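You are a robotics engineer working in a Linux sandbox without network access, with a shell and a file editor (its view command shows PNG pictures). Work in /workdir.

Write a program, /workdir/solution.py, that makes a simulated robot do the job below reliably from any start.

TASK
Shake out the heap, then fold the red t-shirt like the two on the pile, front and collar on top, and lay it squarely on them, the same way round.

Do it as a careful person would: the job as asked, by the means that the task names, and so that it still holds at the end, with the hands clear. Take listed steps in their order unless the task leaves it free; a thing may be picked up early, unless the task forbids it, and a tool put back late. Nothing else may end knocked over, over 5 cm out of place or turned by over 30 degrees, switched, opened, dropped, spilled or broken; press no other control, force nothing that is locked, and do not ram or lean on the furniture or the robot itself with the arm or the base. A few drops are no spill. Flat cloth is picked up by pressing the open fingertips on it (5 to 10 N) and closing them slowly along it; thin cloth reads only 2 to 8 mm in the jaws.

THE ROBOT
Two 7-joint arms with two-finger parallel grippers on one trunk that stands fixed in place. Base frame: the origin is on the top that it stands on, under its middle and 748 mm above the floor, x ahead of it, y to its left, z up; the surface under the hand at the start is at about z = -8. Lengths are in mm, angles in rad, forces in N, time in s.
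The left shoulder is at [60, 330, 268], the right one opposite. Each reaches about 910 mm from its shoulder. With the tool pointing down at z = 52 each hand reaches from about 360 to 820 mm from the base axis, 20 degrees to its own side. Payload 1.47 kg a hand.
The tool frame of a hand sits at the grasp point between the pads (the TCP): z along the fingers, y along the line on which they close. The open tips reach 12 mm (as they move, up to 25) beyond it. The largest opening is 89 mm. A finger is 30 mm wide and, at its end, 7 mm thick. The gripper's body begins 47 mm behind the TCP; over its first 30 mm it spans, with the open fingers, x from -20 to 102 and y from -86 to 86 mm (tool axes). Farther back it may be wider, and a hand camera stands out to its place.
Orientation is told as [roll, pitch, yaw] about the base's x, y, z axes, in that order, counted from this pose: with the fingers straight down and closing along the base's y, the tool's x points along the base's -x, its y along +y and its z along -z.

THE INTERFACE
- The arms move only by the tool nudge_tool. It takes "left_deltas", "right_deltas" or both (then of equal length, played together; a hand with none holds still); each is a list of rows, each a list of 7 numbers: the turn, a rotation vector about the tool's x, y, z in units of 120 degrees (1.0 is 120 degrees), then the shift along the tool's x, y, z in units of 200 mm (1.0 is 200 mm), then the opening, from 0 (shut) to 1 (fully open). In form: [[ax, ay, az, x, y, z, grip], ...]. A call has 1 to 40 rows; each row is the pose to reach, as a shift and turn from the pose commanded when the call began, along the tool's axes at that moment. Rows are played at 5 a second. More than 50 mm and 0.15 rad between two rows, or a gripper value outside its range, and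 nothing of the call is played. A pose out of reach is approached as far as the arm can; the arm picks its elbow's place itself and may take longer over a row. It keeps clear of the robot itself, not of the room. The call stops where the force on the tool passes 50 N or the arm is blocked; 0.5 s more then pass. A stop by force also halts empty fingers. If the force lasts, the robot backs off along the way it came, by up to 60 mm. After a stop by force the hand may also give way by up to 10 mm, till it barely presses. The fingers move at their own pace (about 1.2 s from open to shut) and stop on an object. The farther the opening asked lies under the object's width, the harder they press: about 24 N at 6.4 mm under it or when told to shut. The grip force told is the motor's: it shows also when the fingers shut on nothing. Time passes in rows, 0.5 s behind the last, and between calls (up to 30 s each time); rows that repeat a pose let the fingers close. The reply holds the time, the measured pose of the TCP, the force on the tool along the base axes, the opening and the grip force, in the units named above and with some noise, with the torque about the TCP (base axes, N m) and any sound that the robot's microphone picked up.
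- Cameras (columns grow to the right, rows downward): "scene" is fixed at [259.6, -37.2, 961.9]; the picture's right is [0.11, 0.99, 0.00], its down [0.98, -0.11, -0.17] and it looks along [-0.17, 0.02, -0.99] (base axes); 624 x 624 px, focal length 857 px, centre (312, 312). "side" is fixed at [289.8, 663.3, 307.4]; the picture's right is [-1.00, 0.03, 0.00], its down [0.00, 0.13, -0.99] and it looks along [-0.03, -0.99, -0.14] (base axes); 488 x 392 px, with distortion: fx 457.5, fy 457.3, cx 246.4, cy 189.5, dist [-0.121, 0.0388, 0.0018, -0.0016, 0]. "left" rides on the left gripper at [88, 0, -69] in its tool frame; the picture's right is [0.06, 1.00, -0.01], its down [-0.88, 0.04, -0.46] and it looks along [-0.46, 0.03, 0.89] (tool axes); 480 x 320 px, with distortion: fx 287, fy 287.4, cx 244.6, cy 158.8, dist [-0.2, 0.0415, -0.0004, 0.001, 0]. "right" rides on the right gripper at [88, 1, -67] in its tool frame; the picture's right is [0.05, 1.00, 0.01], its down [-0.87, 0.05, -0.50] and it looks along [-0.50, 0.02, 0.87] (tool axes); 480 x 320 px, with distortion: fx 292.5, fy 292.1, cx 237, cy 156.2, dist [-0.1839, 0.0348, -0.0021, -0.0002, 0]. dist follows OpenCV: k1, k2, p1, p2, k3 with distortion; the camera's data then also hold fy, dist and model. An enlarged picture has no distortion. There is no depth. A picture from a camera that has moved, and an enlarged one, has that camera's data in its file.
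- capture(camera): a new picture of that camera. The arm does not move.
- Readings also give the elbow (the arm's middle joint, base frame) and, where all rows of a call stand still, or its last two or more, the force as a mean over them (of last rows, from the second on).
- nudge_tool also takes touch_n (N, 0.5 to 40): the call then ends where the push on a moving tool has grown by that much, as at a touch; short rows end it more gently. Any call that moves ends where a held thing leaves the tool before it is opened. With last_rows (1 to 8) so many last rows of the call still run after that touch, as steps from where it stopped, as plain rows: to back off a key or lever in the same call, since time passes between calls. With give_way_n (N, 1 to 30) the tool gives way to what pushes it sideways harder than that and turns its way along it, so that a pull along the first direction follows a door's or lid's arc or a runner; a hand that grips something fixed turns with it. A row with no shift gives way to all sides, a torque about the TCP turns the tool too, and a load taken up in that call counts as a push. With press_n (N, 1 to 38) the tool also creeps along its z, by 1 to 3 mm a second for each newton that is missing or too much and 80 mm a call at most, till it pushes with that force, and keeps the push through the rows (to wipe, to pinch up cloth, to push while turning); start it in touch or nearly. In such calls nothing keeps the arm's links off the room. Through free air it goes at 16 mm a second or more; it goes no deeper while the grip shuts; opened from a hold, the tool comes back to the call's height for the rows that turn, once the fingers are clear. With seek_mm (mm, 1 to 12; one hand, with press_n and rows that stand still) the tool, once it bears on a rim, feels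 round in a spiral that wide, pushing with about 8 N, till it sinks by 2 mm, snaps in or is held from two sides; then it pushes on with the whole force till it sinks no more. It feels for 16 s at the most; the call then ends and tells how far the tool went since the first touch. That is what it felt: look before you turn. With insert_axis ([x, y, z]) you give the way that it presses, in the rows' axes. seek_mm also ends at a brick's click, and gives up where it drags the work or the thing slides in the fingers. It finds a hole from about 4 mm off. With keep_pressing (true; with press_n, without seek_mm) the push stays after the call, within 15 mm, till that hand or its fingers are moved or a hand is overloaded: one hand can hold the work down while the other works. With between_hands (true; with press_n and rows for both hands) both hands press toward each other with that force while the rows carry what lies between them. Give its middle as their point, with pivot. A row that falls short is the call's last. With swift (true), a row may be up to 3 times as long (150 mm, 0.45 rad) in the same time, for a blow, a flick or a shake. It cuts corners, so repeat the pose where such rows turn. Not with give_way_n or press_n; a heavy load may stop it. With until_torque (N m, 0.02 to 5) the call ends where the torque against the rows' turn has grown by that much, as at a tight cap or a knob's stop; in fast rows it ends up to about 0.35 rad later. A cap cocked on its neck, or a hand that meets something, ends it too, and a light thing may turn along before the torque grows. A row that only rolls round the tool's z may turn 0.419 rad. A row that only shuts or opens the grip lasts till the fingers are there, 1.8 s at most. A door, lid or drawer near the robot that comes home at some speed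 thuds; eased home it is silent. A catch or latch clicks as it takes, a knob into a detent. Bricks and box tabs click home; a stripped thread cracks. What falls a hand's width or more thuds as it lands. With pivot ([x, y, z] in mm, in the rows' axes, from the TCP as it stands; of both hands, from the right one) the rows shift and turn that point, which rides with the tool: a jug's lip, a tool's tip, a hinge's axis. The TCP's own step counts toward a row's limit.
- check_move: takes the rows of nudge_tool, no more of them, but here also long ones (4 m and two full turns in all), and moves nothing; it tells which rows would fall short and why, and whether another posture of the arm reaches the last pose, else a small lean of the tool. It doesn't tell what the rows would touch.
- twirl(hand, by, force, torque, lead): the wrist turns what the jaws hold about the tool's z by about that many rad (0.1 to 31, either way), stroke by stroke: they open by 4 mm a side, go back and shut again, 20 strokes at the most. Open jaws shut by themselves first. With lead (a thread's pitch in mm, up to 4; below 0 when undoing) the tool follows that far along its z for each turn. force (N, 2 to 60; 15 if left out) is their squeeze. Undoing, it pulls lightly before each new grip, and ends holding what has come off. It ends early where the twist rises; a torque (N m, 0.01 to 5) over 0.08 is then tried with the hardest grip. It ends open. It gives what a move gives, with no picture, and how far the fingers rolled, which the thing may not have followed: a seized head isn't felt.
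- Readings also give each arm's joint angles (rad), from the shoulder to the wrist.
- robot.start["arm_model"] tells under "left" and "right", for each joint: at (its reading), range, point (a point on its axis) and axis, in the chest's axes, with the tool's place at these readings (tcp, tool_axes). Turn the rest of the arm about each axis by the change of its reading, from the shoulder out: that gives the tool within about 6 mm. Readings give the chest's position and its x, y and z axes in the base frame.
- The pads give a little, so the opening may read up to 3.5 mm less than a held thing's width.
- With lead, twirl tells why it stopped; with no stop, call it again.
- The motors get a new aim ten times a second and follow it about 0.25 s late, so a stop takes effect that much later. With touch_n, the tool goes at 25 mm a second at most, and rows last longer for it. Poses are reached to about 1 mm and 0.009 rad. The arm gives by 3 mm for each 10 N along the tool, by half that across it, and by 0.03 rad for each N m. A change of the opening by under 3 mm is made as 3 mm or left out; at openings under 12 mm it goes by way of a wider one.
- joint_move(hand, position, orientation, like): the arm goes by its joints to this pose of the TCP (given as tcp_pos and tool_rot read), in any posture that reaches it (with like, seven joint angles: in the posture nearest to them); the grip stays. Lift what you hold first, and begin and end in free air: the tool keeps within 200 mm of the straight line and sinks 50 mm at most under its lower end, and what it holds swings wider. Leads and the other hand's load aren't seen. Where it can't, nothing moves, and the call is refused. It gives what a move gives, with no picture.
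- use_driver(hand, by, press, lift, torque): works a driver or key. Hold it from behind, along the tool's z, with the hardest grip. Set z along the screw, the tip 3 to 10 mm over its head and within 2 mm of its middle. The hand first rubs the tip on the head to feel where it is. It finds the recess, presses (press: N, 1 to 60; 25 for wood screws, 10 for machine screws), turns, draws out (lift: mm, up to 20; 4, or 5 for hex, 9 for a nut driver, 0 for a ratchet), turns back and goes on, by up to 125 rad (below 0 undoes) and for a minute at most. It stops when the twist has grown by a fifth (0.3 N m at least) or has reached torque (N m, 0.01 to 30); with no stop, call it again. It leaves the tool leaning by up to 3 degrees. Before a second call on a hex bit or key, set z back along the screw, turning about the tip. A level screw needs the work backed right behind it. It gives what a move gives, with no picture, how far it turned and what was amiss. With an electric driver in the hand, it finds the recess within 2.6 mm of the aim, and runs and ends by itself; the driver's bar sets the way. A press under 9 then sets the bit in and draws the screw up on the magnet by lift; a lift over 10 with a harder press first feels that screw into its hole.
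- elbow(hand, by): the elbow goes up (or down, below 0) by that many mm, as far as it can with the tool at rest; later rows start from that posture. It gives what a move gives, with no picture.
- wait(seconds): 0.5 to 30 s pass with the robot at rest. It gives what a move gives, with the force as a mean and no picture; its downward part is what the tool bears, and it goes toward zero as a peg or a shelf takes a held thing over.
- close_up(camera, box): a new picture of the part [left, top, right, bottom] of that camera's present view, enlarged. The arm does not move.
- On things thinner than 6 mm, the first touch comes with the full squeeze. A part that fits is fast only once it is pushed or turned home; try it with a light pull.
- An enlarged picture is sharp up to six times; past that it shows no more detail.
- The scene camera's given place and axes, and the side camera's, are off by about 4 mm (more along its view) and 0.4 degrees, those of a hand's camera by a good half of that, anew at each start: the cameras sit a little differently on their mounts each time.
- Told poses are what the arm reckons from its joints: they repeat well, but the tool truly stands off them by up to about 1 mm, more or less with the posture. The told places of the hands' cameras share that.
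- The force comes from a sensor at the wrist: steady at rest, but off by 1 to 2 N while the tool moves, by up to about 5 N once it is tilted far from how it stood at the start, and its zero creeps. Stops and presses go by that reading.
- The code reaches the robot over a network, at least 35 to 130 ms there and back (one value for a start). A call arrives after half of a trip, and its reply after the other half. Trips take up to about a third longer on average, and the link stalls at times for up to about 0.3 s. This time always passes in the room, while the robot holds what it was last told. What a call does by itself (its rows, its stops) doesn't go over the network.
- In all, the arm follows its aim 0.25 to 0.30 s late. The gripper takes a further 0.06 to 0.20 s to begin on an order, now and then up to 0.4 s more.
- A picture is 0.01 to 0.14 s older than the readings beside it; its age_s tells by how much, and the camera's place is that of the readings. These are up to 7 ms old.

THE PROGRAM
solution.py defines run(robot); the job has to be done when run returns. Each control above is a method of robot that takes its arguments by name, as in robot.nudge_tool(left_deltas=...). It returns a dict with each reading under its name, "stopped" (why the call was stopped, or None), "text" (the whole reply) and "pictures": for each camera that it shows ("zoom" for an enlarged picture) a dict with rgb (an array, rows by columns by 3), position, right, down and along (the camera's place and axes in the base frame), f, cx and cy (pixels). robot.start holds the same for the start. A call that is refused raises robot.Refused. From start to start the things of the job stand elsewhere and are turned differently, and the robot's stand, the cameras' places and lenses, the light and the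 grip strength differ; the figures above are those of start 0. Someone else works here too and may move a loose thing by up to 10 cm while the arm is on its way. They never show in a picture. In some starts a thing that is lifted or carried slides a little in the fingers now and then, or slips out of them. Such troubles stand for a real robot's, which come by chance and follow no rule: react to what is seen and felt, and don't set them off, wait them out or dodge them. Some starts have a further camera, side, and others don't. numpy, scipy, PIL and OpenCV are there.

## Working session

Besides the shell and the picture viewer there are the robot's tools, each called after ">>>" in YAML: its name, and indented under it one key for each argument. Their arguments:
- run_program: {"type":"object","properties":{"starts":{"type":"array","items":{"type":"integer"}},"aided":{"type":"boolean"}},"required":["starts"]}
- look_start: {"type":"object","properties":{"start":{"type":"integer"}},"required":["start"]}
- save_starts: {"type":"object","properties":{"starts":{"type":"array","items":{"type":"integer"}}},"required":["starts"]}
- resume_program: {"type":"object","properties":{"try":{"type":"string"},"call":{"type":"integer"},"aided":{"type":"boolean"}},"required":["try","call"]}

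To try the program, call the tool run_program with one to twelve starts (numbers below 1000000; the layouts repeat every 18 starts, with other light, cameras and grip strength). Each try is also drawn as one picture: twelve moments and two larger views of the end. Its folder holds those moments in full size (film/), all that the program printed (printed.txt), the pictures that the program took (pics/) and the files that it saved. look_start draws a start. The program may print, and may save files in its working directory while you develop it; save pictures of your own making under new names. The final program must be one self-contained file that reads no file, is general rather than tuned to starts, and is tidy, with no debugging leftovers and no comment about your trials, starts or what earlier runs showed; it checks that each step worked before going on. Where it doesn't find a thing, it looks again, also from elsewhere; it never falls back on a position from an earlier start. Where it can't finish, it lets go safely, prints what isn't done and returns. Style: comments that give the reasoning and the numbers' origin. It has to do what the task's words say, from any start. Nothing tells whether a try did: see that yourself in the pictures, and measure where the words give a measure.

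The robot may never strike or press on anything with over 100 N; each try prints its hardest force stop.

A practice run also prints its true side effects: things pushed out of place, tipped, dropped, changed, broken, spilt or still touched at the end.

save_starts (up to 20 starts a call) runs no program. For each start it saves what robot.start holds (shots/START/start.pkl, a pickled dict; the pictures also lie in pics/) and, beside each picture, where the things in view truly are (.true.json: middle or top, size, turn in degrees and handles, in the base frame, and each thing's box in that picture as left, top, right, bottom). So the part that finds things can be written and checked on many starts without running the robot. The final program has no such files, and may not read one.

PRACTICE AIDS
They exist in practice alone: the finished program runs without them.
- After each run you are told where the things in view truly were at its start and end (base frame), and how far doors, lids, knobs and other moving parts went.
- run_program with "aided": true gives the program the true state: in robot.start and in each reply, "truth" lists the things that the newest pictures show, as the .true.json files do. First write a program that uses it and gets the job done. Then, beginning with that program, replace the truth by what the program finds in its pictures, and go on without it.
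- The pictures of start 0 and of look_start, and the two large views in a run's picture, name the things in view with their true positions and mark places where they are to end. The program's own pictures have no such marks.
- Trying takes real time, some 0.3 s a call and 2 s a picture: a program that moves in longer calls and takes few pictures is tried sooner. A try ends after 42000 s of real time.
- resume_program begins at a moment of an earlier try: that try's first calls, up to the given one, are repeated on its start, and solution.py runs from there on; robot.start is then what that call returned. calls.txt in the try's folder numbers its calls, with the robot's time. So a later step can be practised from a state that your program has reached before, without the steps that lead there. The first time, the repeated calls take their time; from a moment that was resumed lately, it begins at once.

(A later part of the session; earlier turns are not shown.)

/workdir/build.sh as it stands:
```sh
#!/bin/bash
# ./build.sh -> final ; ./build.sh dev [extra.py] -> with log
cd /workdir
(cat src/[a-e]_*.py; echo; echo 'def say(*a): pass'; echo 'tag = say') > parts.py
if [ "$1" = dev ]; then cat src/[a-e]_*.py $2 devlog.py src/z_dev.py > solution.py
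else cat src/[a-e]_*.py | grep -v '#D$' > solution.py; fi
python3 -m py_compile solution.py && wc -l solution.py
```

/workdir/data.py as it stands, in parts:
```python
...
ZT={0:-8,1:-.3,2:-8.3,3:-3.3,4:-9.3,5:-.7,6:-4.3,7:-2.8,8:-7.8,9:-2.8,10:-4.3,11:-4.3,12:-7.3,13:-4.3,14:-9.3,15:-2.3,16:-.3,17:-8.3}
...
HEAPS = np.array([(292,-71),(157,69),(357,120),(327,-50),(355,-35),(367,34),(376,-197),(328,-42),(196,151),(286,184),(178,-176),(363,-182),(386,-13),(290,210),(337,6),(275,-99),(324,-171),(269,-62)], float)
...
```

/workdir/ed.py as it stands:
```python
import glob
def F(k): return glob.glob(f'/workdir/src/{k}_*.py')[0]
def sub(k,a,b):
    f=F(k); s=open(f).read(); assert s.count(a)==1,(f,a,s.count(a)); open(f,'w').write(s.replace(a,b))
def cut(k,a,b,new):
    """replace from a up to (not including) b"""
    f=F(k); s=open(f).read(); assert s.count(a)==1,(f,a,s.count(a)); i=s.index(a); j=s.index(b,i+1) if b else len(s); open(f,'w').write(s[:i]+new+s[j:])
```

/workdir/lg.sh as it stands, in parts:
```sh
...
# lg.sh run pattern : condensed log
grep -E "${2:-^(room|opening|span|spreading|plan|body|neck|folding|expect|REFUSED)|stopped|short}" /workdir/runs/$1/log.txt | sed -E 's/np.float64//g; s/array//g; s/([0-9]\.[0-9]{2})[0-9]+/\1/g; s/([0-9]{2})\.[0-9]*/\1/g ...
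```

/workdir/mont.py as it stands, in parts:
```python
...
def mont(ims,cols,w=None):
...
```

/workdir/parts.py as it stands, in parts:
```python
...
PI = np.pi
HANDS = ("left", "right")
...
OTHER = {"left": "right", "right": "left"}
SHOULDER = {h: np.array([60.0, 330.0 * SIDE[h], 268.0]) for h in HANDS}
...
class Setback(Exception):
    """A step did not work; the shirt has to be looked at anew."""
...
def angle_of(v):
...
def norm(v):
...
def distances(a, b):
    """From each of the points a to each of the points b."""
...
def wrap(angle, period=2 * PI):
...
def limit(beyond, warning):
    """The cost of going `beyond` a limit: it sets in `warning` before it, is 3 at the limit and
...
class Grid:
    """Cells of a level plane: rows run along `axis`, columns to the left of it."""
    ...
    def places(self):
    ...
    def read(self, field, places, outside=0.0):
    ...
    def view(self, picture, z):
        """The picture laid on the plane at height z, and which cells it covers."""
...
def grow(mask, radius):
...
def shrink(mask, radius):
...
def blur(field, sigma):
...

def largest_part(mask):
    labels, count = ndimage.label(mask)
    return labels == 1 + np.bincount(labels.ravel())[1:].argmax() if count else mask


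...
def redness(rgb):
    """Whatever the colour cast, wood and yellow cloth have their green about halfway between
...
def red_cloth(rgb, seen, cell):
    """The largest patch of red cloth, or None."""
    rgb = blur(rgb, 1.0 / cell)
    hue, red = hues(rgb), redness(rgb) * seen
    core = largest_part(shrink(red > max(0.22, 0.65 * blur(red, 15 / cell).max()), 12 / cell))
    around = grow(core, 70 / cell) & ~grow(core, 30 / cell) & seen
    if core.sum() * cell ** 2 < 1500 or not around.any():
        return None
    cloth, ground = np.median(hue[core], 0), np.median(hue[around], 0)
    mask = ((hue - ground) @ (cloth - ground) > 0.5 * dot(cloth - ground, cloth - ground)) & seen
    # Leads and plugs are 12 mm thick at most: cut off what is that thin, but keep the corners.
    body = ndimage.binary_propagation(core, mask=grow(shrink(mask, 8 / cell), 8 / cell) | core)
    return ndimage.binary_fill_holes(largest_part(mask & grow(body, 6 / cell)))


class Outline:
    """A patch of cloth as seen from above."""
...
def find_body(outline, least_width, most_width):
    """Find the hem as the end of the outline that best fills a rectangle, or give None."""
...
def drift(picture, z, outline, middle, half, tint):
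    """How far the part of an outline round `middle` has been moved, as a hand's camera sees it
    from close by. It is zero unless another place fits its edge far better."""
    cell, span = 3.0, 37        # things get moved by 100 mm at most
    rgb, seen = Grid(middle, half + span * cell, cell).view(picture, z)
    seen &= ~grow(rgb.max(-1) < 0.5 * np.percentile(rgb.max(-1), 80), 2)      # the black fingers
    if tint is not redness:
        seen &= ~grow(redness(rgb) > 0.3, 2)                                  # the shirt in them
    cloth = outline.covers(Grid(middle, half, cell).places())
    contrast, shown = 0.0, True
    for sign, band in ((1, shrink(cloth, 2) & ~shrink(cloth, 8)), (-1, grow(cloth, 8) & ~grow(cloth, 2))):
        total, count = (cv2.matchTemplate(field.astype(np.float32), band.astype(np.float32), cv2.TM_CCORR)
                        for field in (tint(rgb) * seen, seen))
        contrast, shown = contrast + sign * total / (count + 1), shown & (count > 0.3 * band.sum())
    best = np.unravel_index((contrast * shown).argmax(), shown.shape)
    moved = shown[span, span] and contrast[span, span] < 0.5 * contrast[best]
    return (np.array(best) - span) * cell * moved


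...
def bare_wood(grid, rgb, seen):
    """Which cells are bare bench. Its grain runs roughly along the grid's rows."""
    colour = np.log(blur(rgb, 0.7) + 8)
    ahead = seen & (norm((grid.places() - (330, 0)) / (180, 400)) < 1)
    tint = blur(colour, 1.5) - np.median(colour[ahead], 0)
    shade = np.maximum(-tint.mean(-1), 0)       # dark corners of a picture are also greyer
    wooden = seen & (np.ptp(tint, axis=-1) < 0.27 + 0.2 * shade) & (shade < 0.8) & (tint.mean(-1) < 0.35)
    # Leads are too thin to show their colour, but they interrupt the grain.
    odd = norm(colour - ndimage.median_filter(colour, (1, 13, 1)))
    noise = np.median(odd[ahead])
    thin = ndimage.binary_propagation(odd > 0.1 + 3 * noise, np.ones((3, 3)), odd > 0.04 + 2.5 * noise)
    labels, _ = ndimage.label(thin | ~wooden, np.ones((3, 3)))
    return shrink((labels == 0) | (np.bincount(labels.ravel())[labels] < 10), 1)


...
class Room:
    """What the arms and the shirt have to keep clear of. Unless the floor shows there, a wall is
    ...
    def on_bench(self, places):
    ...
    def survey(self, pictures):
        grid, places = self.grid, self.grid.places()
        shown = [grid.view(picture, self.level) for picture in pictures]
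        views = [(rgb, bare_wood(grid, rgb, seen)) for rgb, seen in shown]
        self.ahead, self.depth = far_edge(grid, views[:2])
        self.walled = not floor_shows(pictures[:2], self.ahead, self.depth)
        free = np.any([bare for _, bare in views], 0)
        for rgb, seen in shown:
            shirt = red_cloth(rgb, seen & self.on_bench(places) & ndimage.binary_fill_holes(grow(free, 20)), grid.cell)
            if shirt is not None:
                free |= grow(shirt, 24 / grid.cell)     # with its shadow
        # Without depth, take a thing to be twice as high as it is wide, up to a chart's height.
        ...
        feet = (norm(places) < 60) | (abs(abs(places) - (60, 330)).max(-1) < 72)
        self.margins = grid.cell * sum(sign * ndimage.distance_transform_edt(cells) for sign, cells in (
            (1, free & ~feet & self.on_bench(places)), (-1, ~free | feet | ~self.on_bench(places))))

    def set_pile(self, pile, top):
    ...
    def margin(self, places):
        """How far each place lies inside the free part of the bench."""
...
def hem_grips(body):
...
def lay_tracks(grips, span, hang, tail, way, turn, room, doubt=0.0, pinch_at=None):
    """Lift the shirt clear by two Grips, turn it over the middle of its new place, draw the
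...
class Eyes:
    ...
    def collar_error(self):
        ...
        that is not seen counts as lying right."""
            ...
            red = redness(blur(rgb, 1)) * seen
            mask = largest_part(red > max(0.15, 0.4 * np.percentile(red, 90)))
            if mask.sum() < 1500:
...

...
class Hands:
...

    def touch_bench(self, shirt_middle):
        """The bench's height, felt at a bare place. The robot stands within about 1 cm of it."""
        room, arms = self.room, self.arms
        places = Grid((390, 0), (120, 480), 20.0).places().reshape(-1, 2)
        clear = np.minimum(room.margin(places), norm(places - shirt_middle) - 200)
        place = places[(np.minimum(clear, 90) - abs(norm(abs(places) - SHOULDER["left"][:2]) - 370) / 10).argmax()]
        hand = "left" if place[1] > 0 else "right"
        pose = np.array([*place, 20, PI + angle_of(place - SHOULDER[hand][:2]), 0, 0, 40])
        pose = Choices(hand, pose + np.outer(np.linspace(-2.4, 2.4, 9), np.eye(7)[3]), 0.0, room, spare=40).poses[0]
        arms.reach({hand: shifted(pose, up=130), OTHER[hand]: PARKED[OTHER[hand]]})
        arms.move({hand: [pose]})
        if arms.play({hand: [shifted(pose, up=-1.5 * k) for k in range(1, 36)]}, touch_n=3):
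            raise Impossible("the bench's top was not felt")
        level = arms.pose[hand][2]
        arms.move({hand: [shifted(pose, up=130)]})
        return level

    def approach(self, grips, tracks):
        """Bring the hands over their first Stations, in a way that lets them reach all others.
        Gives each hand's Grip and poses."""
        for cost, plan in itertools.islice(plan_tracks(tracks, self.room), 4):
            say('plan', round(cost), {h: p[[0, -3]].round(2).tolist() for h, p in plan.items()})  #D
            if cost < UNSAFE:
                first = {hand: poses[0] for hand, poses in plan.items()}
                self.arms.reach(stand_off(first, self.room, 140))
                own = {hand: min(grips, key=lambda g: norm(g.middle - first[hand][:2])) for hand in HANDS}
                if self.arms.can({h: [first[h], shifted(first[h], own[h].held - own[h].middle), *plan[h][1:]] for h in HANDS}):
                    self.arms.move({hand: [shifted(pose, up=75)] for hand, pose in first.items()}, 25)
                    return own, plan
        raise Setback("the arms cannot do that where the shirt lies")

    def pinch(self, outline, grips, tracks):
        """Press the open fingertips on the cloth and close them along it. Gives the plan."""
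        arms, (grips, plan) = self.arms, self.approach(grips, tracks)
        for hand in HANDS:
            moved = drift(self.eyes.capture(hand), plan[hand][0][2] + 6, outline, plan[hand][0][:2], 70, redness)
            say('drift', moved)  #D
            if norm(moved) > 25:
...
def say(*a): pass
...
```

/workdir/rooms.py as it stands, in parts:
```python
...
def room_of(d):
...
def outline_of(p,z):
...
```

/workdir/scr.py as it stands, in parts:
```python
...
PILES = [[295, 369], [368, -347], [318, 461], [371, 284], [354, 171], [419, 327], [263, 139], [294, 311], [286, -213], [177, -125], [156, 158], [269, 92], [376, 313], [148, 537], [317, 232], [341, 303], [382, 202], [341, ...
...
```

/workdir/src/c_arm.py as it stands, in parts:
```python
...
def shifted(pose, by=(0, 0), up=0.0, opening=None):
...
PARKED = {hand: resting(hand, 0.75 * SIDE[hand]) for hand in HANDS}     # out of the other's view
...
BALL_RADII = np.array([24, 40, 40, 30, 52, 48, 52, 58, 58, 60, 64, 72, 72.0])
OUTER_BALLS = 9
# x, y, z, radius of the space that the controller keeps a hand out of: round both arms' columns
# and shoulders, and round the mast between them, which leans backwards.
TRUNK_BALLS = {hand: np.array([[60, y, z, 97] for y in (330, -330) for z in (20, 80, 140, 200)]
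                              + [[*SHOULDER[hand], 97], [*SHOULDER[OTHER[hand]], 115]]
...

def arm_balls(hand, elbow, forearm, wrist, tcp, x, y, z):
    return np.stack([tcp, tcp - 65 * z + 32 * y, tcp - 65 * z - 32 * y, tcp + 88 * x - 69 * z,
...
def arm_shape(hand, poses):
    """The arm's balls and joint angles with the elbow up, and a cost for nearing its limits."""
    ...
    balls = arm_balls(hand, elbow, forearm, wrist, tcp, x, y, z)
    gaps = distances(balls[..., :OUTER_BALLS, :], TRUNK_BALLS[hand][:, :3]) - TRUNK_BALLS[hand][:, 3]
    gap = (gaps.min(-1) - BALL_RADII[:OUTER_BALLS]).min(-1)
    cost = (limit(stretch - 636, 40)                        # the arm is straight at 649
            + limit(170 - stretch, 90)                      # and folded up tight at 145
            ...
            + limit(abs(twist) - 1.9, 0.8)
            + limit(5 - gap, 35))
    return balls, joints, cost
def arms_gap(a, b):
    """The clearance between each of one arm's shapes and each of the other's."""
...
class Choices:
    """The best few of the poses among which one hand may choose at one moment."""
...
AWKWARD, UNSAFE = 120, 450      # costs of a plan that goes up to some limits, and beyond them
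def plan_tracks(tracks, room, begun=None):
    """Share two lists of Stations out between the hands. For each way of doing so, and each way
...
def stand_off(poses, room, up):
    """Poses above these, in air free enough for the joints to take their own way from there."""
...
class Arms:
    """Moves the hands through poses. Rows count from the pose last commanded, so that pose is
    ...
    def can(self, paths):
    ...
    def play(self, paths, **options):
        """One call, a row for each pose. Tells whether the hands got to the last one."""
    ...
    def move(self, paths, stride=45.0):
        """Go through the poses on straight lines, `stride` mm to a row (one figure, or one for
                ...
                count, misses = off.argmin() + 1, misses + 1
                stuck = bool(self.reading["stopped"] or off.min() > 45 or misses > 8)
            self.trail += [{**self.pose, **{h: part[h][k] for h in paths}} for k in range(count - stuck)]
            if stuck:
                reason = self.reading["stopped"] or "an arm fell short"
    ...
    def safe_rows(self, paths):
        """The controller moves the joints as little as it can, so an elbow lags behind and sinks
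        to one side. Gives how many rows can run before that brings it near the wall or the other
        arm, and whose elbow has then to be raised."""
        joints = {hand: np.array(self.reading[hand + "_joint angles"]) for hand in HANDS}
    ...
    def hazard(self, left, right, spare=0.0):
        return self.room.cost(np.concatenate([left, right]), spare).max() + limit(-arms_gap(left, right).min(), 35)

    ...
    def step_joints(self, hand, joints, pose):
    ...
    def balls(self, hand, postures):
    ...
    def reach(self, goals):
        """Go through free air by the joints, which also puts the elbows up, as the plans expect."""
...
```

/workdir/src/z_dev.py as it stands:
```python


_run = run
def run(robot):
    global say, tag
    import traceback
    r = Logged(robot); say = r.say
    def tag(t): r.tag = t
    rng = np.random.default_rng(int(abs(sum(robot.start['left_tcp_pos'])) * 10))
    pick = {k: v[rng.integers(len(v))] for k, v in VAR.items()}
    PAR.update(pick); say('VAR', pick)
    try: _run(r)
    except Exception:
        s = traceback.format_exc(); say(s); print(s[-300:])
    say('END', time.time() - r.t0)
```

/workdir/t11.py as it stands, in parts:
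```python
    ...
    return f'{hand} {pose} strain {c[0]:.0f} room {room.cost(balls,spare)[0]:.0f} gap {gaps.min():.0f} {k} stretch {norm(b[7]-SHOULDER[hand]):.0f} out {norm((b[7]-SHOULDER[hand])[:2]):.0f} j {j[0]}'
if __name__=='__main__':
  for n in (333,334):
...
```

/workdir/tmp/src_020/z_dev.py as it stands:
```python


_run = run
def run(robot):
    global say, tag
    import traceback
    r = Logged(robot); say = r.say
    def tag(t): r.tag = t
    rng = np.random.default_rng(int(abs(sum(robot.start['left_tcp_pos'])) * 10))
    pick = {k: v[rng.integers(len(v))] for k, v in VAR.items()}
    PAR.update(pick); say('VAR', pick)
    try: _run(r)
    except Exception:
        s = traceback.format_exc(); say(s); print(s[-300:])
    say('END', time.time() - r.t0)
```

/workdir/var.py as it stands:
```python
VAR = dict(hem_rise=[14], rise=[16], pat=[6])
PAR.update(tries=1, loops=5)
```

View /workdir/tmp/a.png

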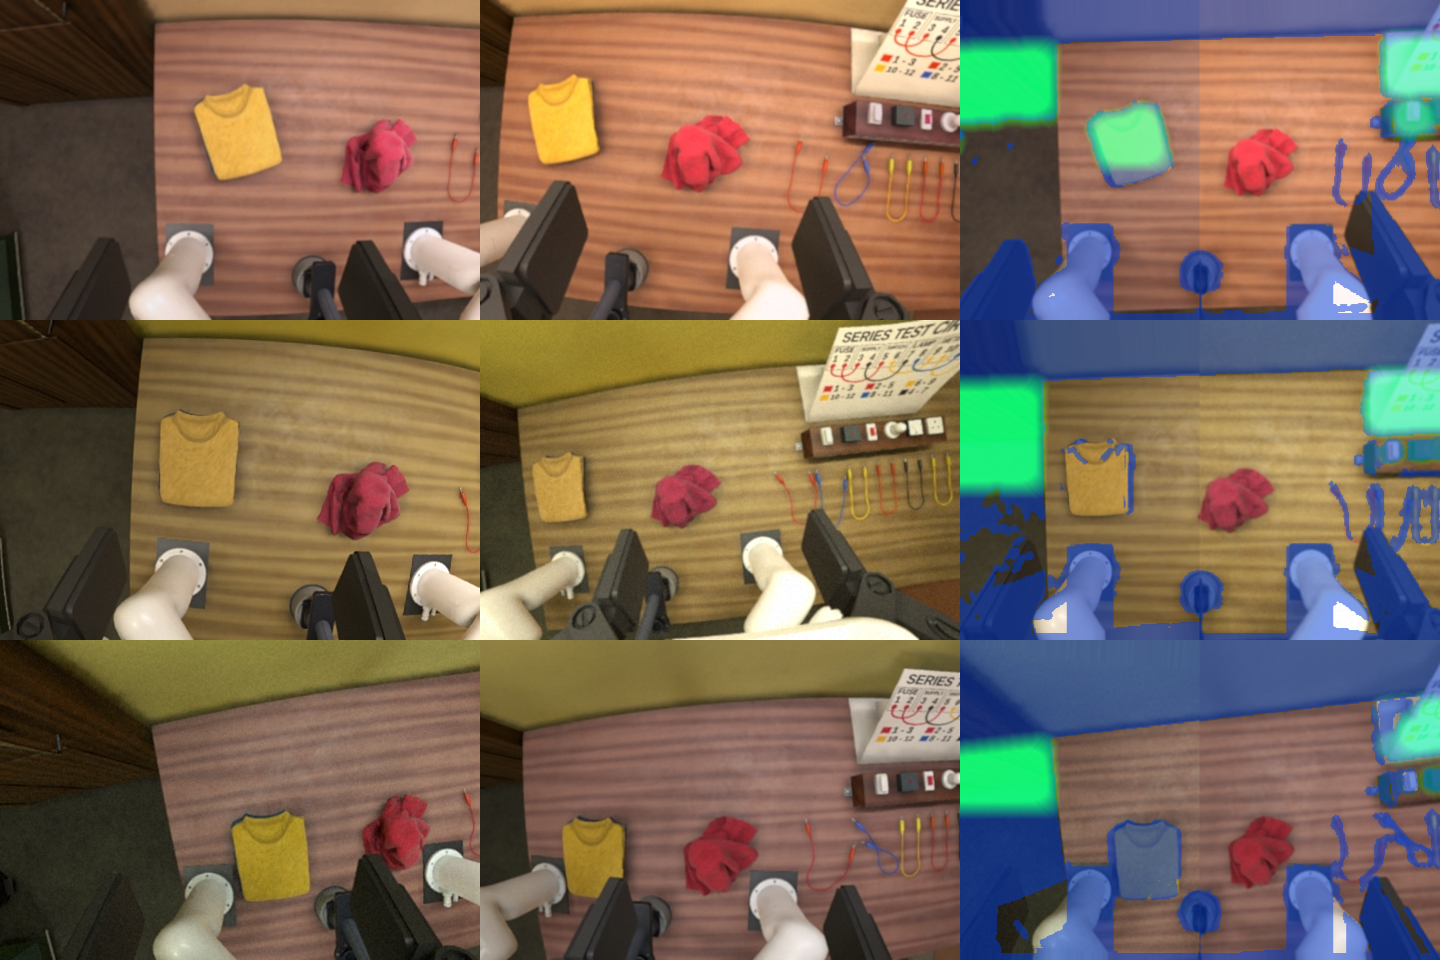

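```bash
cd /workdir && cat > t17.py <<'E'
from rooms import *
from mont import mont
P=pickle.load(open('runs/021_start345/pics.pkl','rb')); Q=[p for p in P if p['tag'].startswith('spread')]
print([p['who'][:20] for p in Q]); p=Q[0]; g=Grid((330,0),480,3.0); rgb,seen=g.view(p,4); m=red_cloth(rgb,seen,3.0); print(m is not None and (m.sum()*9)**.5)
P=pickle.load(open('runs/021_start349/pics.pkl','rb')); Q2=[p for p in P if p['tag'].startswith(('spread','scramble')) and p['who'].startswith('capture<look')]
for p in Q2[:2]: rgb,seen=g.view(p,4); m=red_cloth(rgb,seen,3.0); print(m is not None and (m.sum()*9)**.5)
E
python3 t17.py; python3 st.py '021_start343,021_start354,021_start356,021_start357,021_start347' 220 8; grep -hE "^body" runs/021_start349/log.txt runs/021_start357/log.txt runs/021_start354/log.txt | sed 's/np.float64//g; s/array//g; s/\(\.[0-9]\)[0-9]*/\1/g' | tr -s ' ' | cut -c1-200
```

```text
['capture<look<shirt<s', 'capture<look<shirt<s', 'capture<overviews<sh', 'capture<overviews<sh', 'capture<look<shirt<s', 'capture<look<overvie', 'capture<look<shirt<s', 'capture<look<overvie', 'capture<look<overvie']
169.73214191778763
170.7893439298834
156.94903631433993
body None False False
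body None False False
body None False False
body (([ 262.3, -177.2 ]), ([0.2, 0.9]), (309.4), (394.5), (14.1), (5.0), ([323.5, 354.5, 363.5, 378.5, 386.5, 385.5, 375.5, 374.5, 375.5, 353.5, 338.5, 329.5, 313.5])) False False
body (([ 372.5, -293.5]), ([0.3, 0.9]), (298.2), (395.5), (13.4), (12.0), ([-99.5, 356.5, 371.5, 379.5, 389.5, 393.5, 368.5, 379.5, 376.5, 360.5, 346.5, 336.5, 315.5])) False False
body None False False
body None False False
body (([170.6, -21.9]), ([ 0.9, -0.2]), (294.7), (397.5), (9.6), (-14.0), ([306.5, 329.5, 350.5, 367.5, 379.5, 373.5, 375.5, 392.5, 383.5, 375.5, 366.5, 356.5, 341.5])) False False
body None False False
body None False False
body None False False
body None False False
body None False False
body (([ 319.4, -200.0]), ([-0.0, 1. ]), (272.6), (405.5), (13.8), (6.0), ([351.5, 374.5, 388.5, 391.5, 404.5, 398.5, 398.5, 399.5, 402.5, 402.5, 398.5, 395.5, -99.5])) False False
body (([ 321.5, -197.2]), ([-0.0, 1. ]), (275.6), (411.5), (12.4), (8.0), ([354.5, 377.5, 394.5, 397.5, 409.5, 403.5, 402.5, 403.5, 406.5, 406.5, 401.5, 396.5, 383.5])) False False
body (([ 460.3, -214.1]), ([-0.6, 0.7]), (281.5), (404.5), (6.6), (-27.0), ([-99.5, 303.5, 361.5, 385.5, 404.5, 386.5, 394.5, 391.5, 388.5, 383.5, 376.5, 367.5, -99.5])) True False
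body None False False
body None False False
body None False False
body (([ 384.6, -271.3 ]), ([-0.1, 0.9]), (302.1), (394.5), (5.6), (-36.0), ([329.5, 342.5, 363.5, 383.5, 386.5, 389.5, 392.5, 386.5, 379.5, 367.5, 352.5, 369.5, -99.5])) False False
body (([588.2, 31.7]), ([-0.9, -0.1]), (310.2), (422.5), (4.0), (-2.0), ([308.5, 369.5, 384.5, 399.5, 412.5, 417.5, 412.5, 403.5, 396.5, 387.5, 376.5, 364.5, -99.5])) False False
body (([566.9 , 15.5]), ([-0.9, -0.1]), (312.7), (426.5), (2.8), (1.0), ([307.5, 371.5, 385.5, 400.5, 415.5, 421.5, 417.5, 409.5, 401.5, 393.5, 380.5, 367.5, -99.5])) True True
body (([452.8, 179.4]), ([ 0.0, -1. ]), (316.4), (424.5), (3.2), (-3.0), ([-99.5, 363.5, 380.5, 395.5, 410.5, 417.5, 413.5, 411.5, 399.5, 394.5, 384.5, 373.5, -99.5])) True False
```

View /workdir/tmp/a.png

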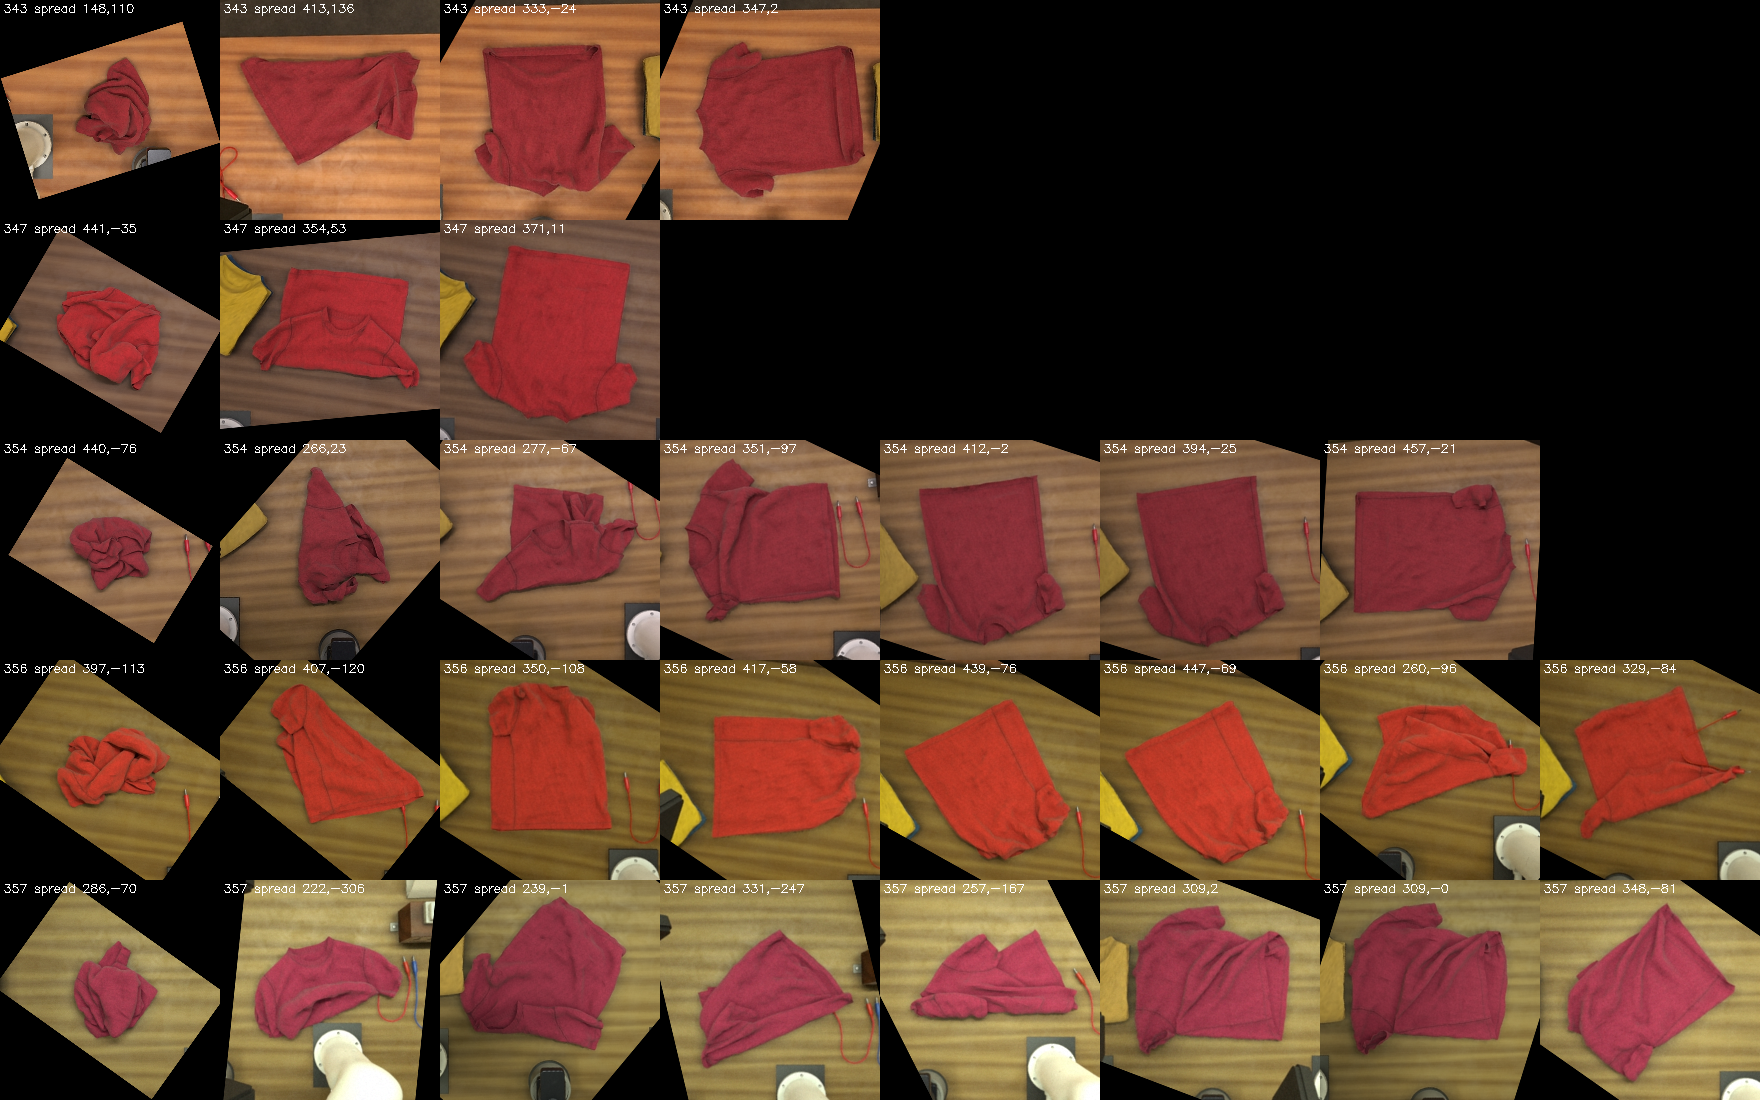

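```bash
cd /workdir && cat > t17.py <<'E'
from rooms import *
from mont import mont
P=pickle.load(open('runs/021_start345/pics.pkl','rb')); Q=[p for p in P if p['tag'].startswith('spread')]; ims=[]
for p in (Q[0],Q[1],Q[4]):
    g=Grid((330,0),480,3.0); rgb,seen=g.view(p,4); m=red_cloth(rgb,seen,3.0); print(p['position'].round(),m is not None and ((m.sum()*9)**.5,Outline(g,m).middle)); ims+=[p['rgb'][:,:,::-1].copy()]
cv2.imwrite('tmp/a.png',mont(ims,3))
E
python3 t17.py; for f in runs/0{17,18,19,20,21}_*/log.txt; do grep -E "^body.*True (True|False)$" $f | head -1 | sed 's/np.float64//g; s/array//g; s/[][(),]/ /g' | awk -v p="$(grep ^room $f | sed 's/[][(),]/ /g' | awk '{print $8,$9}')" '{split(p,q," "); printf "%.2f/%.2f/%.0f ", $6/q[1], $7/q[2], $8}'; done; echo; for f in runs/0{17,18,19,20}_*/log.txt; do grep -E "^body \(" $f | head -1 | sed 's/np.float64//g; s/array//g; s/[][(),]/ /g' | awk '{printf "%.0f/%.0f/%.0f ", $6, $7, $8}'; done
```

```text
[275. -23. 650.] (np.float64(169.73214191778763), array([323.49671978,  10.30740394]))
[347.  64. 649.] False
[346.  66. 650.] False
1.79/2.02/4 1.83/2.03/3 1.81/1.96/4 1.83/2.00/3 1.82/2.01/4 1.83/2.03/4 1.75/1.96/6 1.82/2.01/2 1.84/2.01/5 1.81/1.99/3 1.83/2.01/3 1.83/2.00/4 1.79/2.03/2 1.81/2.04/4 1.82/2.02/3 1.80/2.00/5 1.80/2.00/3 1.82/2.02/2 1.83/1.96/3 1.80/1.99/3 1.79/2.01/3 1.80/2.02/6 1.79/1.96/4 1.78/2.00/2 1.80/1.98/4 1.79/2.00/3 1.79/2.00/3 1.81/2.00/5 1.80/2.03/4 1.81/1.98/5 1.79/2.02/3 1.76/2.01/4 1.84/2.06/3 1.83/1.96/3 1.81/1.99/2 1.79/2.01/2 1.85/2.03/3 1.81/2.00/3 1.81/2.00/3 1.84/2.03/4 1.80/2.01/3 1.80/2.02/3 1.80/2.01/4 1.72/1.96/4 1.68/1.87/6 1.82/2.01/2 1.81/2.00/4 1.80/2.01/3 1.77/1.96/3 1.59/1.85/7 
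317/260/6 319/268/6 319/270/6 322/276/6 315/270/7 320/266/6 320/272/6 319/290/4 321/272/6 321/266/6 318/268/6 321/264/6 318/272/5 319/268/5 318/268/7 317/264/8 323/272/4 320/274/5 318/276/7 270/392/12 320/266/7 317/264/8 317/268/7 320/266/4 310/284/6 319/288/4 316/264/7 315/268/7 307/284/9 320/266/7 316/274/5 317/268/5 318/410/6 319/260/9 321/274/5 320/262/5 319/268/4 307/290/10 323/276/6 322/264/7 317/274/8 321/268/8 315/274/9 314/262/7 313/266/8 
```

View /workdir/tmp/a.png

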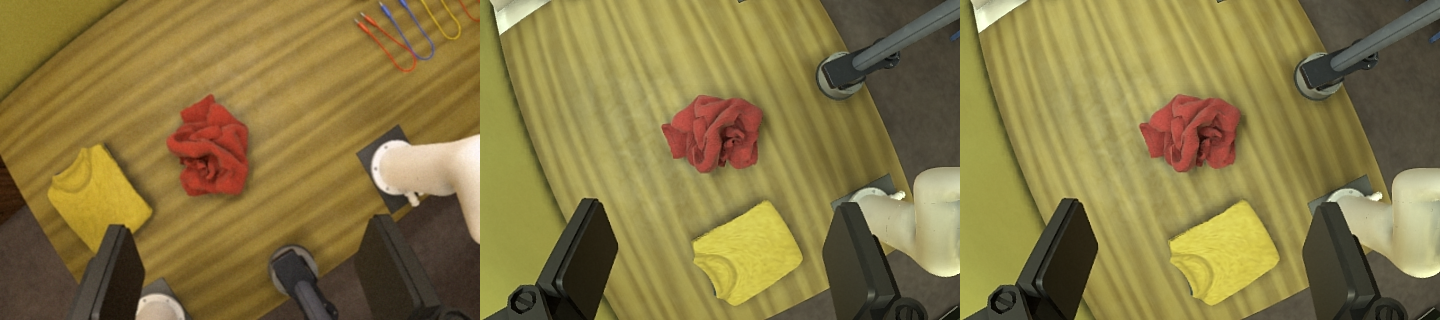

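```bash
cd /workdir && python3 collect.py; cat > t18.py <<'E'
from parts import *; import pickle; from data import ZT,PILES,HEAPS
O=pickle.load(open('tmp/ov.pkl','rb')); R=[]
for n,o in O.items():
    for p in o['ov']:
        def at(c,h,z):
            rgb,seen=Grid(c,h,4.).view(p,z); seen&=rgb.max(-1)>70; return np.median(redness(rgb)[seen]) if seen.mean()>.5 else np.nan
        R.append((n,at(HEAPS[n%18],30,50),at((450,0),(60,300),0),at(PILES[n%18],40,30)))
R=np.array(R); np.set_printoptions(precision=2,suppress=True,linewidth=200)
for k,name in ((1,'cloth'),(2,'wood'),(3,'yellow')): print(name,np.nanpercentile(R[:,k],[0,1,5,50,95,99,100]))
print('cloth-wood',np.nanpercentile(R[:,1]-R[:,2],[0,1,5,50,95,100]),'wood-yellow',np.nanpercentile(R[:,2]-R[:,3],[0,5,50,95,100]))
print(R[np.argsort(R[:,1])[:8]])
E
python3 t18.py
```

```text
101
cloth [0.24 0.25 0.28 0.38 0.48 0.51 0.56]
wood [-0.17 -0.14 -0.11 -0.01  0.09  0.12  0.12]
yellow [-0.29 -0.25 -0.23 -0.15 -0.07 -0.06 -0.05]
cloth-wood [0.22 0.23 0.28 0.38 0.54 0.61] wood-yellow [-0.03  0.03  0.15  0.26  0.33]
[[345.     0.24  -0.13  -0.21]
 [ 32.     0.24  -0.03  -0.24]
 [ 97.     0.25  -0.06  -0.25]
 [ 24.     0.25  -0.01  -0.24]
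 [306.     0.25   0.02  -0.22]
 [349.     0.26  -0.08  -0.23]
 [ 41.     0.26  -0.04  -0.17]
 [ 76.     0.27  -0.04  -0.2 ]]
```

```bash
cd /workdir && cat > p4.py <<'E'
from ed import *
sub('b','''    core = largest_part(shrink(red > max(0.22, 0.65 * blur(red, 15 / cell).max()), 12 / cell))
''','''    # The cloth is 0.2 or more above grey and above the wood, which fills much of any picture.
    least = 0.11 + max(0, np.percentile(np.append(red[seen], 0), 30))
    core = largest_part(shrink(red > max(least, 0.65 * blur(red, 15 / cell).max()), 12 / cell))
''')
sub('b',"redness(rgb) > 0.3, 2)                                  #","redness(rgb) > 0.18, 2)                                 #")
sub('e',"max(0.15, 0.4 * np.percentile(red, 90))","max(0.11, 0.42 * np.percentile(red, 90))")
sub('b','''    # Leads are too thin to show their colour, but they interrupt the grain.
''','''    # The floor may have the wood's colour, but there is a step at the bench's end.
    wooden &= norm(ndimage.gaussian_filter1d(colour, 1.0, axis=1, order=1)) < 0.12
    # Leads are too thin to show their colour, but they interrupt the grain.
''')
sub('b',"    return shrink((labels == 0) | (np.bincount(labels.ravel())[labels] < 10), 1)","    return largest_part(shrink((labels == 0) | (np.bincount(labels.ravel())[labels] < 10), 1))")
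sub('b','''        self.margins = grid.cell * sum(sign * ndimage.distance_transform_edt(cells) for sign, cells in (
            (1, free & ~feet & self.on_bench(places)), (-1, ~free | feet | ~self.on_bench(places))))
''','''        # A gap narrower than 130 mm, such as that inside a lead's loop, is of no use.
        free &= grow(shrink(free, 65 / grid.cell), 85 / grid.cell) & ~feet & self.on_bench(places)
        self.margins = grid.cell * (ndimage.distance_transform_edt(free) - ndimage.distance_transform_edt(~free))
''')
E
python3 p4.py; ./build.sh dev var.py; cat > t19.py <<'E'
from parts import *; import pickle,sys; from data import ZT,PILES,HEAPS; from mont import mont
from multiprocessing import Pool
O=pickle.load(open('tmp/ov.pkl','rb'))
def f(n):
    P=O[n]['ov']; r=Room(); r.survey(P); g=Grid((380,0),(420,760),10.0); X=g.places(); A,B=(g.view(p,0)[0] for p in P)
    im=np.where(X[...,1:]>0,A,B); m=r.grid.read(r.margins,X,-99)<0; im[m]=im[m]*.4+[0,30,130]; im=im.astype(np.uint8)[::-1,::-1,::-1].copy(); cv2.putText(im,str(n),(1,9),0,.35,(255,255,255),1); return im
if __name__=='__main__':
    N=sorted([n for n in O if n>17],key=lambda n:(n%18,n)); cv2.imwrite('tmp/a.png',mont(Pool(2).map(f,N),11))
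E
OMP_NUM_THREADS=1 python3 t19.py
```

```text
1921 solution.py
```

View /workdir/tmp/a.png

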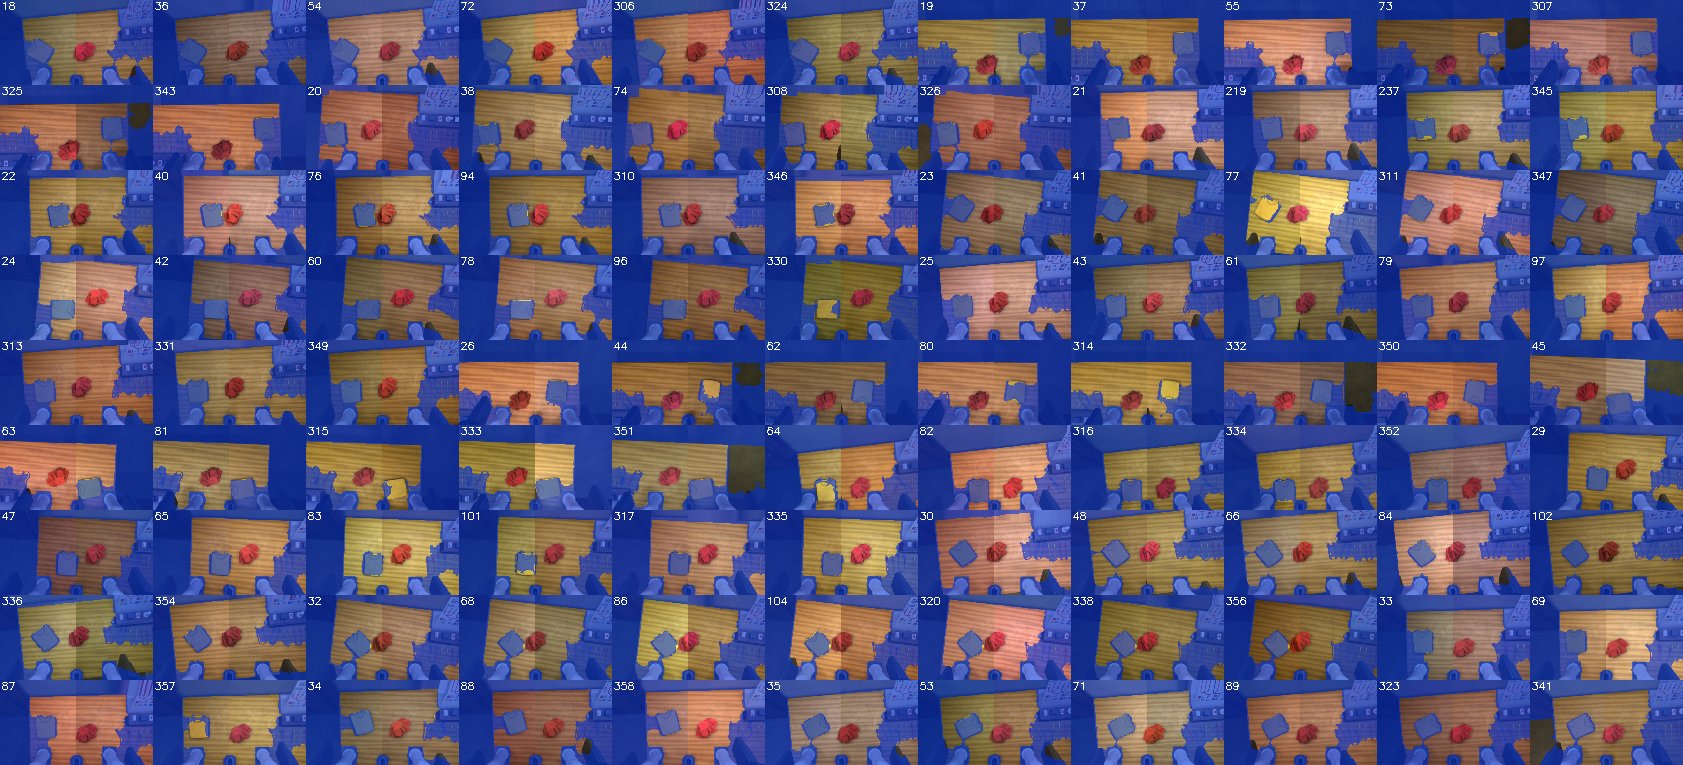

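```bash
cd /workdir && cat > p5.py <<'E'
from ed import *
sub('a','''def largest_part(mask):
    labels, count = ndimage.label(mask)
    return labels == 1 + np.bincount(labels.ravel())[1:].argmax() if count else mask''','''def largest_part(mask, within=True):
    labels = ndimage.label(mask)[0]
    return mask & (labels == np.bincount(labels[mask & within], minlength=1).argmax())''')
sub('b',"[labels] < 10), 1))","[labels] < 10), 1), ahead)")
# touching the bench
cut('e','    def touch_bench(','    def approach(','''    def touch_bench(self, shirt_middle):
        """The bench's height, felt at a bare place. The robot stands within about 1 cm of it."""
        room, arms = self.room, self.arms
        places = Grid((390, 0), (120, 480), 20.0).places().reshape(-1, 2)
        clear = np.minimum(room.margin(places), norm(places - shirt_middle) - 200)
        merits = np.minimum(clear, 90) - abs(norm(abs(places) - SHOULDER["left"][:2]) - 370) / 10
        for _ in range(3):
            place = places[merits.argmax()]
            hand = "left" if place[1] > 0 else "right"
            pose = np.array([*place, 20, PI + angle_of(place - SHOULDER[hand][:2]), 0, 0, 40])
            pose = Choices(hand, pose + np.outer(np.linspace(-2.4, 2.4, 9), np.eye(7)[3]), 0.0, room, spare=40).poses[0]
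            arms.reach({hand: shifted(pose, up=130), OTHER[hand]: PARKED[OTHER[hand]]})
            arms.move({hand: [pose]})
            arms.play({hand: [shifted(pose, up=-1.5 * k) for k in range(1, 36)]}, touch_n=3)
            level = arms.pose[hand][2]
            arms.move({hand: [shifted(pose, up=130)]})
            if -26 < level < 12:
                return level
            merits[norm(places - place) < 150] -= 1000
        raise Setback("the bench's top was not felt")

''')
cut('e','    def approach(','    def pinch(','''    def approach(self, grips, tracks):
        """Bring the hands over their first Stations, in a way that lets them reach all others.
        Gives each hand's Grip and poses. The controller's check does not know that the elbows are
        raised on the way, so if no plan passes it, an easy one is taken all the same."""
        plans = itertools.takewhile(lambda item: item[0] < UNSAFE, plan_tracks(tracks, self.room))
        doubted = []
        for cost, plan in itertools.chain(itertools.islice(plans, 4), doubted):
            say('plan', cost and round(cost), {h: p[[0, -3]].round(2).tolist() for h, p in plan.items()})  #D
            first = {hand: poses[0] for hand, poses in plan.items()}
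            self.arms.reach(stand_off(first, self.room, 140))
            own = {hand: min(grips, key=lambda g: norm(g.middle - first[hand][:2])) for hand in HANDS}
            paths = {h: [first[h], shifted(first[h], own[h].held - own[h].middle), *plan[h][1:]] for h in HANDS}
            if cost is None or self.arms.can(paths):
                self.arms.move({hand: [shifted(pose, up=75)] for hand, pose in first.items()}, 25)
                return own, plan
            if cost < AWKWARD:
                doubted.append((None, plan))
        raise Setback("the arms cannot do that where the shirt lies")

''')
sub('c','''                stuck = bool(self.reading["stopped"] or off.min() > 45 or misses > 8)
''','''                stuck = bool(self.reading["stopped"] or off.min() > 45 or misses > 8)
                lagging = max(paths, key=lambda h: norm(self.reading[h + "_elbow"] - arm_shape(h, self.pose[h])[0][ELBOW]))
''')
sub('c',"OUTER_BALLS = 9\n","OUTER_BALLS, ELBOW = 9, 11\n")
cut('c','TRUNK_BALLS = {','def arm_balls(','''MAST_BALLS = np.array([[10, 0, 50, 62], [60, 0, 55, 35]] + [[-0.2 * z, 0, z, 37] for z in range(130, 900, 60)])
TRUNK_BALLS = {hand: np.array([[60, y, z, 97] for y in (330, -330) for z in (20, 80, 140, 200)]
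                              + [[*SHOULDER[hand], 97], [*SHOULDER[OTHER[hand]], 115], *MAST_BALLS]) for hand in HANDS}


def trunk_gap(balls, trunk):
    gaps = (distances(balls, trunk[:, :3]) - trunk[:, 3]).min(-1)
    return (gaps - BALL_RADII[:gaps.shape[-1]]).min(-1)


''')
cut('c',"    gaps = distances(balls[..., :OUTER_BALLS, :]","    cost = (limit(stretch","")
sub('c',"limit(5 - gap, 35))","limit(5 - trunk_gap(balls[..., :OUTER_BALLS, :], TRUNK_BALLS[hand]), 35))")
sub('c','''        return self.room.cost(np.concatenate([left, right]), spare).max() + limit(-arms_gap(left, right).min(), 35)''',
'''        both = np.concatenate([left, right])
        gap = min(arms_gap(left, right).min(), trunk_gap(both, MAST_BALLS).min())
        return self.room.cost(both, spare).max() + limit(-gap, 35)''')
sub('c','''brings it near the wall or the other
        arm, and''','''brings it near a wall, the mast or
        the other arm, and''')
E
python3 p5.py; ./build.sh dev var.py; cat > t20.py <<'E'
from rooms import *; from t11 import why
np.set_printoptions(precision=2,suppress=True,linewidth=200)
r,S=room_of('runs/021_start352'); st=pickle.load(open('shots/10/start.pkl','rb'))
class R: start=st
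a=Arms(R(),r); b=find_body(outline_of(S[1],0),260,380); g=hem_grips(b); hem,up=np.array([370.,-14]),np.array([0.,-1])
tr=lay_tracks(g,norm(g[0].held-g[1].held)+10,410,hem+435*up,-up,wrap(angle_of(-up)-g[0].jaw),r); c,pl=next(plan_tracks(tr,r)); print(c)
j=arm_shape('left',pl['left'][0])[1]
for p,q in zip(pl['left'],pl['left'][1:]):
    for x in np.linspace(p,q,8): j=a.step_joints('left',j,x)
    B=a.balls('left',j[None])[0]; print(q[:6],B[11].round(),round(trunk_gap(B,MAST_BALLS)),round(trunk_gap(B[:9],TRUNK_BALLS['left'])))
E
OMP_NUM_THREADS=1 python3 t20.py
```

```text
1921 solution.py
30.573300142055942Traceback (most recent call last):
  File "/workdir/p5.py", line 2, in <module>
    sub('a','''def largest_part(mask):
    ~~~^^^^^^^^^^^^^^^^^^^^^^^^^^^^^^^
        labels, count = ndimage.label(mask)
        ^^^^^^^^^^^^^^^^^^^^^^^^^^^^^^^^^^^
        return labels == 1 + np.bincount(labels.ravel())[1:].argmax() if count else mask''','''def largest_part(mask, within=True):
        ^^^^^^^^^^^^^^^^^^^^^^^^^^^^^^^^^^^^^^^^^^^^^^^^^^^^^^^^^^^^^^^^^^^^^^^^^^^^^^^^^^^^^^^^^^^^^^^^^^^^^^^^^^^^^^^^^^^^^^^^^^^
        labels = ndimage.label(mask)[0]
        ^^^^^^^^^^^^^^^^^^^^^^^^^^^^^^^
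        return mask & (labels == np.bincount(labels[mask & within], minlength=1).argmax())''')
        ^^^^^^^^^^^^^^^^^^^^^^^^^^^^^^^^^^^^^^^^^^^^^^^^^^^^^^^^^^^^^^^^^^^^^^^^^^^^^^^^^^^^^^
  File "/workdir/ed.py", line 4, in sub
    f=F(k); s=open(f).read(); assert s.count(a)==1,(f,a,s.count(a)); open(f,'w').write(s.replace(a,b))
                                     ^^^^^^^^^^^^^
AssertionError: ('/workdir/src/a_head.py', 'def largest_part(mask):\n    labels, count = ndimage.label(mask)\n    return labels == 1 + np.bincount(labels.ravel())[1:].argmax() if count else mask', 0)
Traceback (most recent call last):
  File "/workdir/t20.py", line 10, in <module>
    B=a.balls('left',j[None])[0]; print(q[:6],B[11].round(),round(trunk_gap(B,MAST_BALLS)),round(trunk_gap(B[:9],TRUNK_BALLS['left'])))
                                                                  ^^^^^^^^^
NameError: name 'trunk_gap' is not defined
```

```bash
cd /workdir && sed -i "s/^sub('a','''def largest_part/sub('b','''def largest_part/" p5.py && python3 p5.py; ./build.sh dev var.py; OMP_NUM_THREADS=1 python3 t20.py
```

```text
1935 solution.py
30.573300142055942
[ 323.57 -121.35  118.7     1.62   -0.01    0.15] [114. 242. 547.] 214 158
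[ 266.1  -115.95  465.7     1.62   -0.01    0.15] [ 92. 268. 557.] 222 235
[ 230.65 -133.22  465.7     2.13   -0.08    0.13] [ 84. 264. 557.] 195 202
[ 214.18 -180.58  465.7     2.63   -0.01    0.29] [ 83. 266. 558.] 193 175
[ 228.92 -245.    465.7     3.14   -0.15    0.5 ] [ 79. 268. 559.] 178 156
[ 223.92 -245.04  465.7     3.14   -0.15    0.5 ] [ 78. 269. 559.] 176 153
[ 223.92 -475.04  440.7     3.14   -0.15    1.  ] [112. 133. 485.] 136 104
[ 223.92 -440.04  405.7     3.14   -0.15    1.  ] [108. 170. 514.] 151 72
[ 223.92 -405.04  380.7     3.14   -0.15    0.75] [103. 176. 519.] 151 68
[ 223.92 -230.04  200.7     3.14   -0.15    0.5 ] [ 80. 266. 558.] 143 36
[223.92 -55.04  19.7    3.14  -0.15   0.  ] [ 95. 240. 550.] 87 87
[223.92 -37.04   1.7    3.14  -0.15   0.  ] [ 97. 238. 549.] 80 80
[223.92  -1.04   3.7    3.14  -0.15   0.  ] [ 91. 262. 556.] 78 78
[223.92   7.96  56.7    3.14  -0.15   0.  ] [ 67. 316. 565.] 103 101
```

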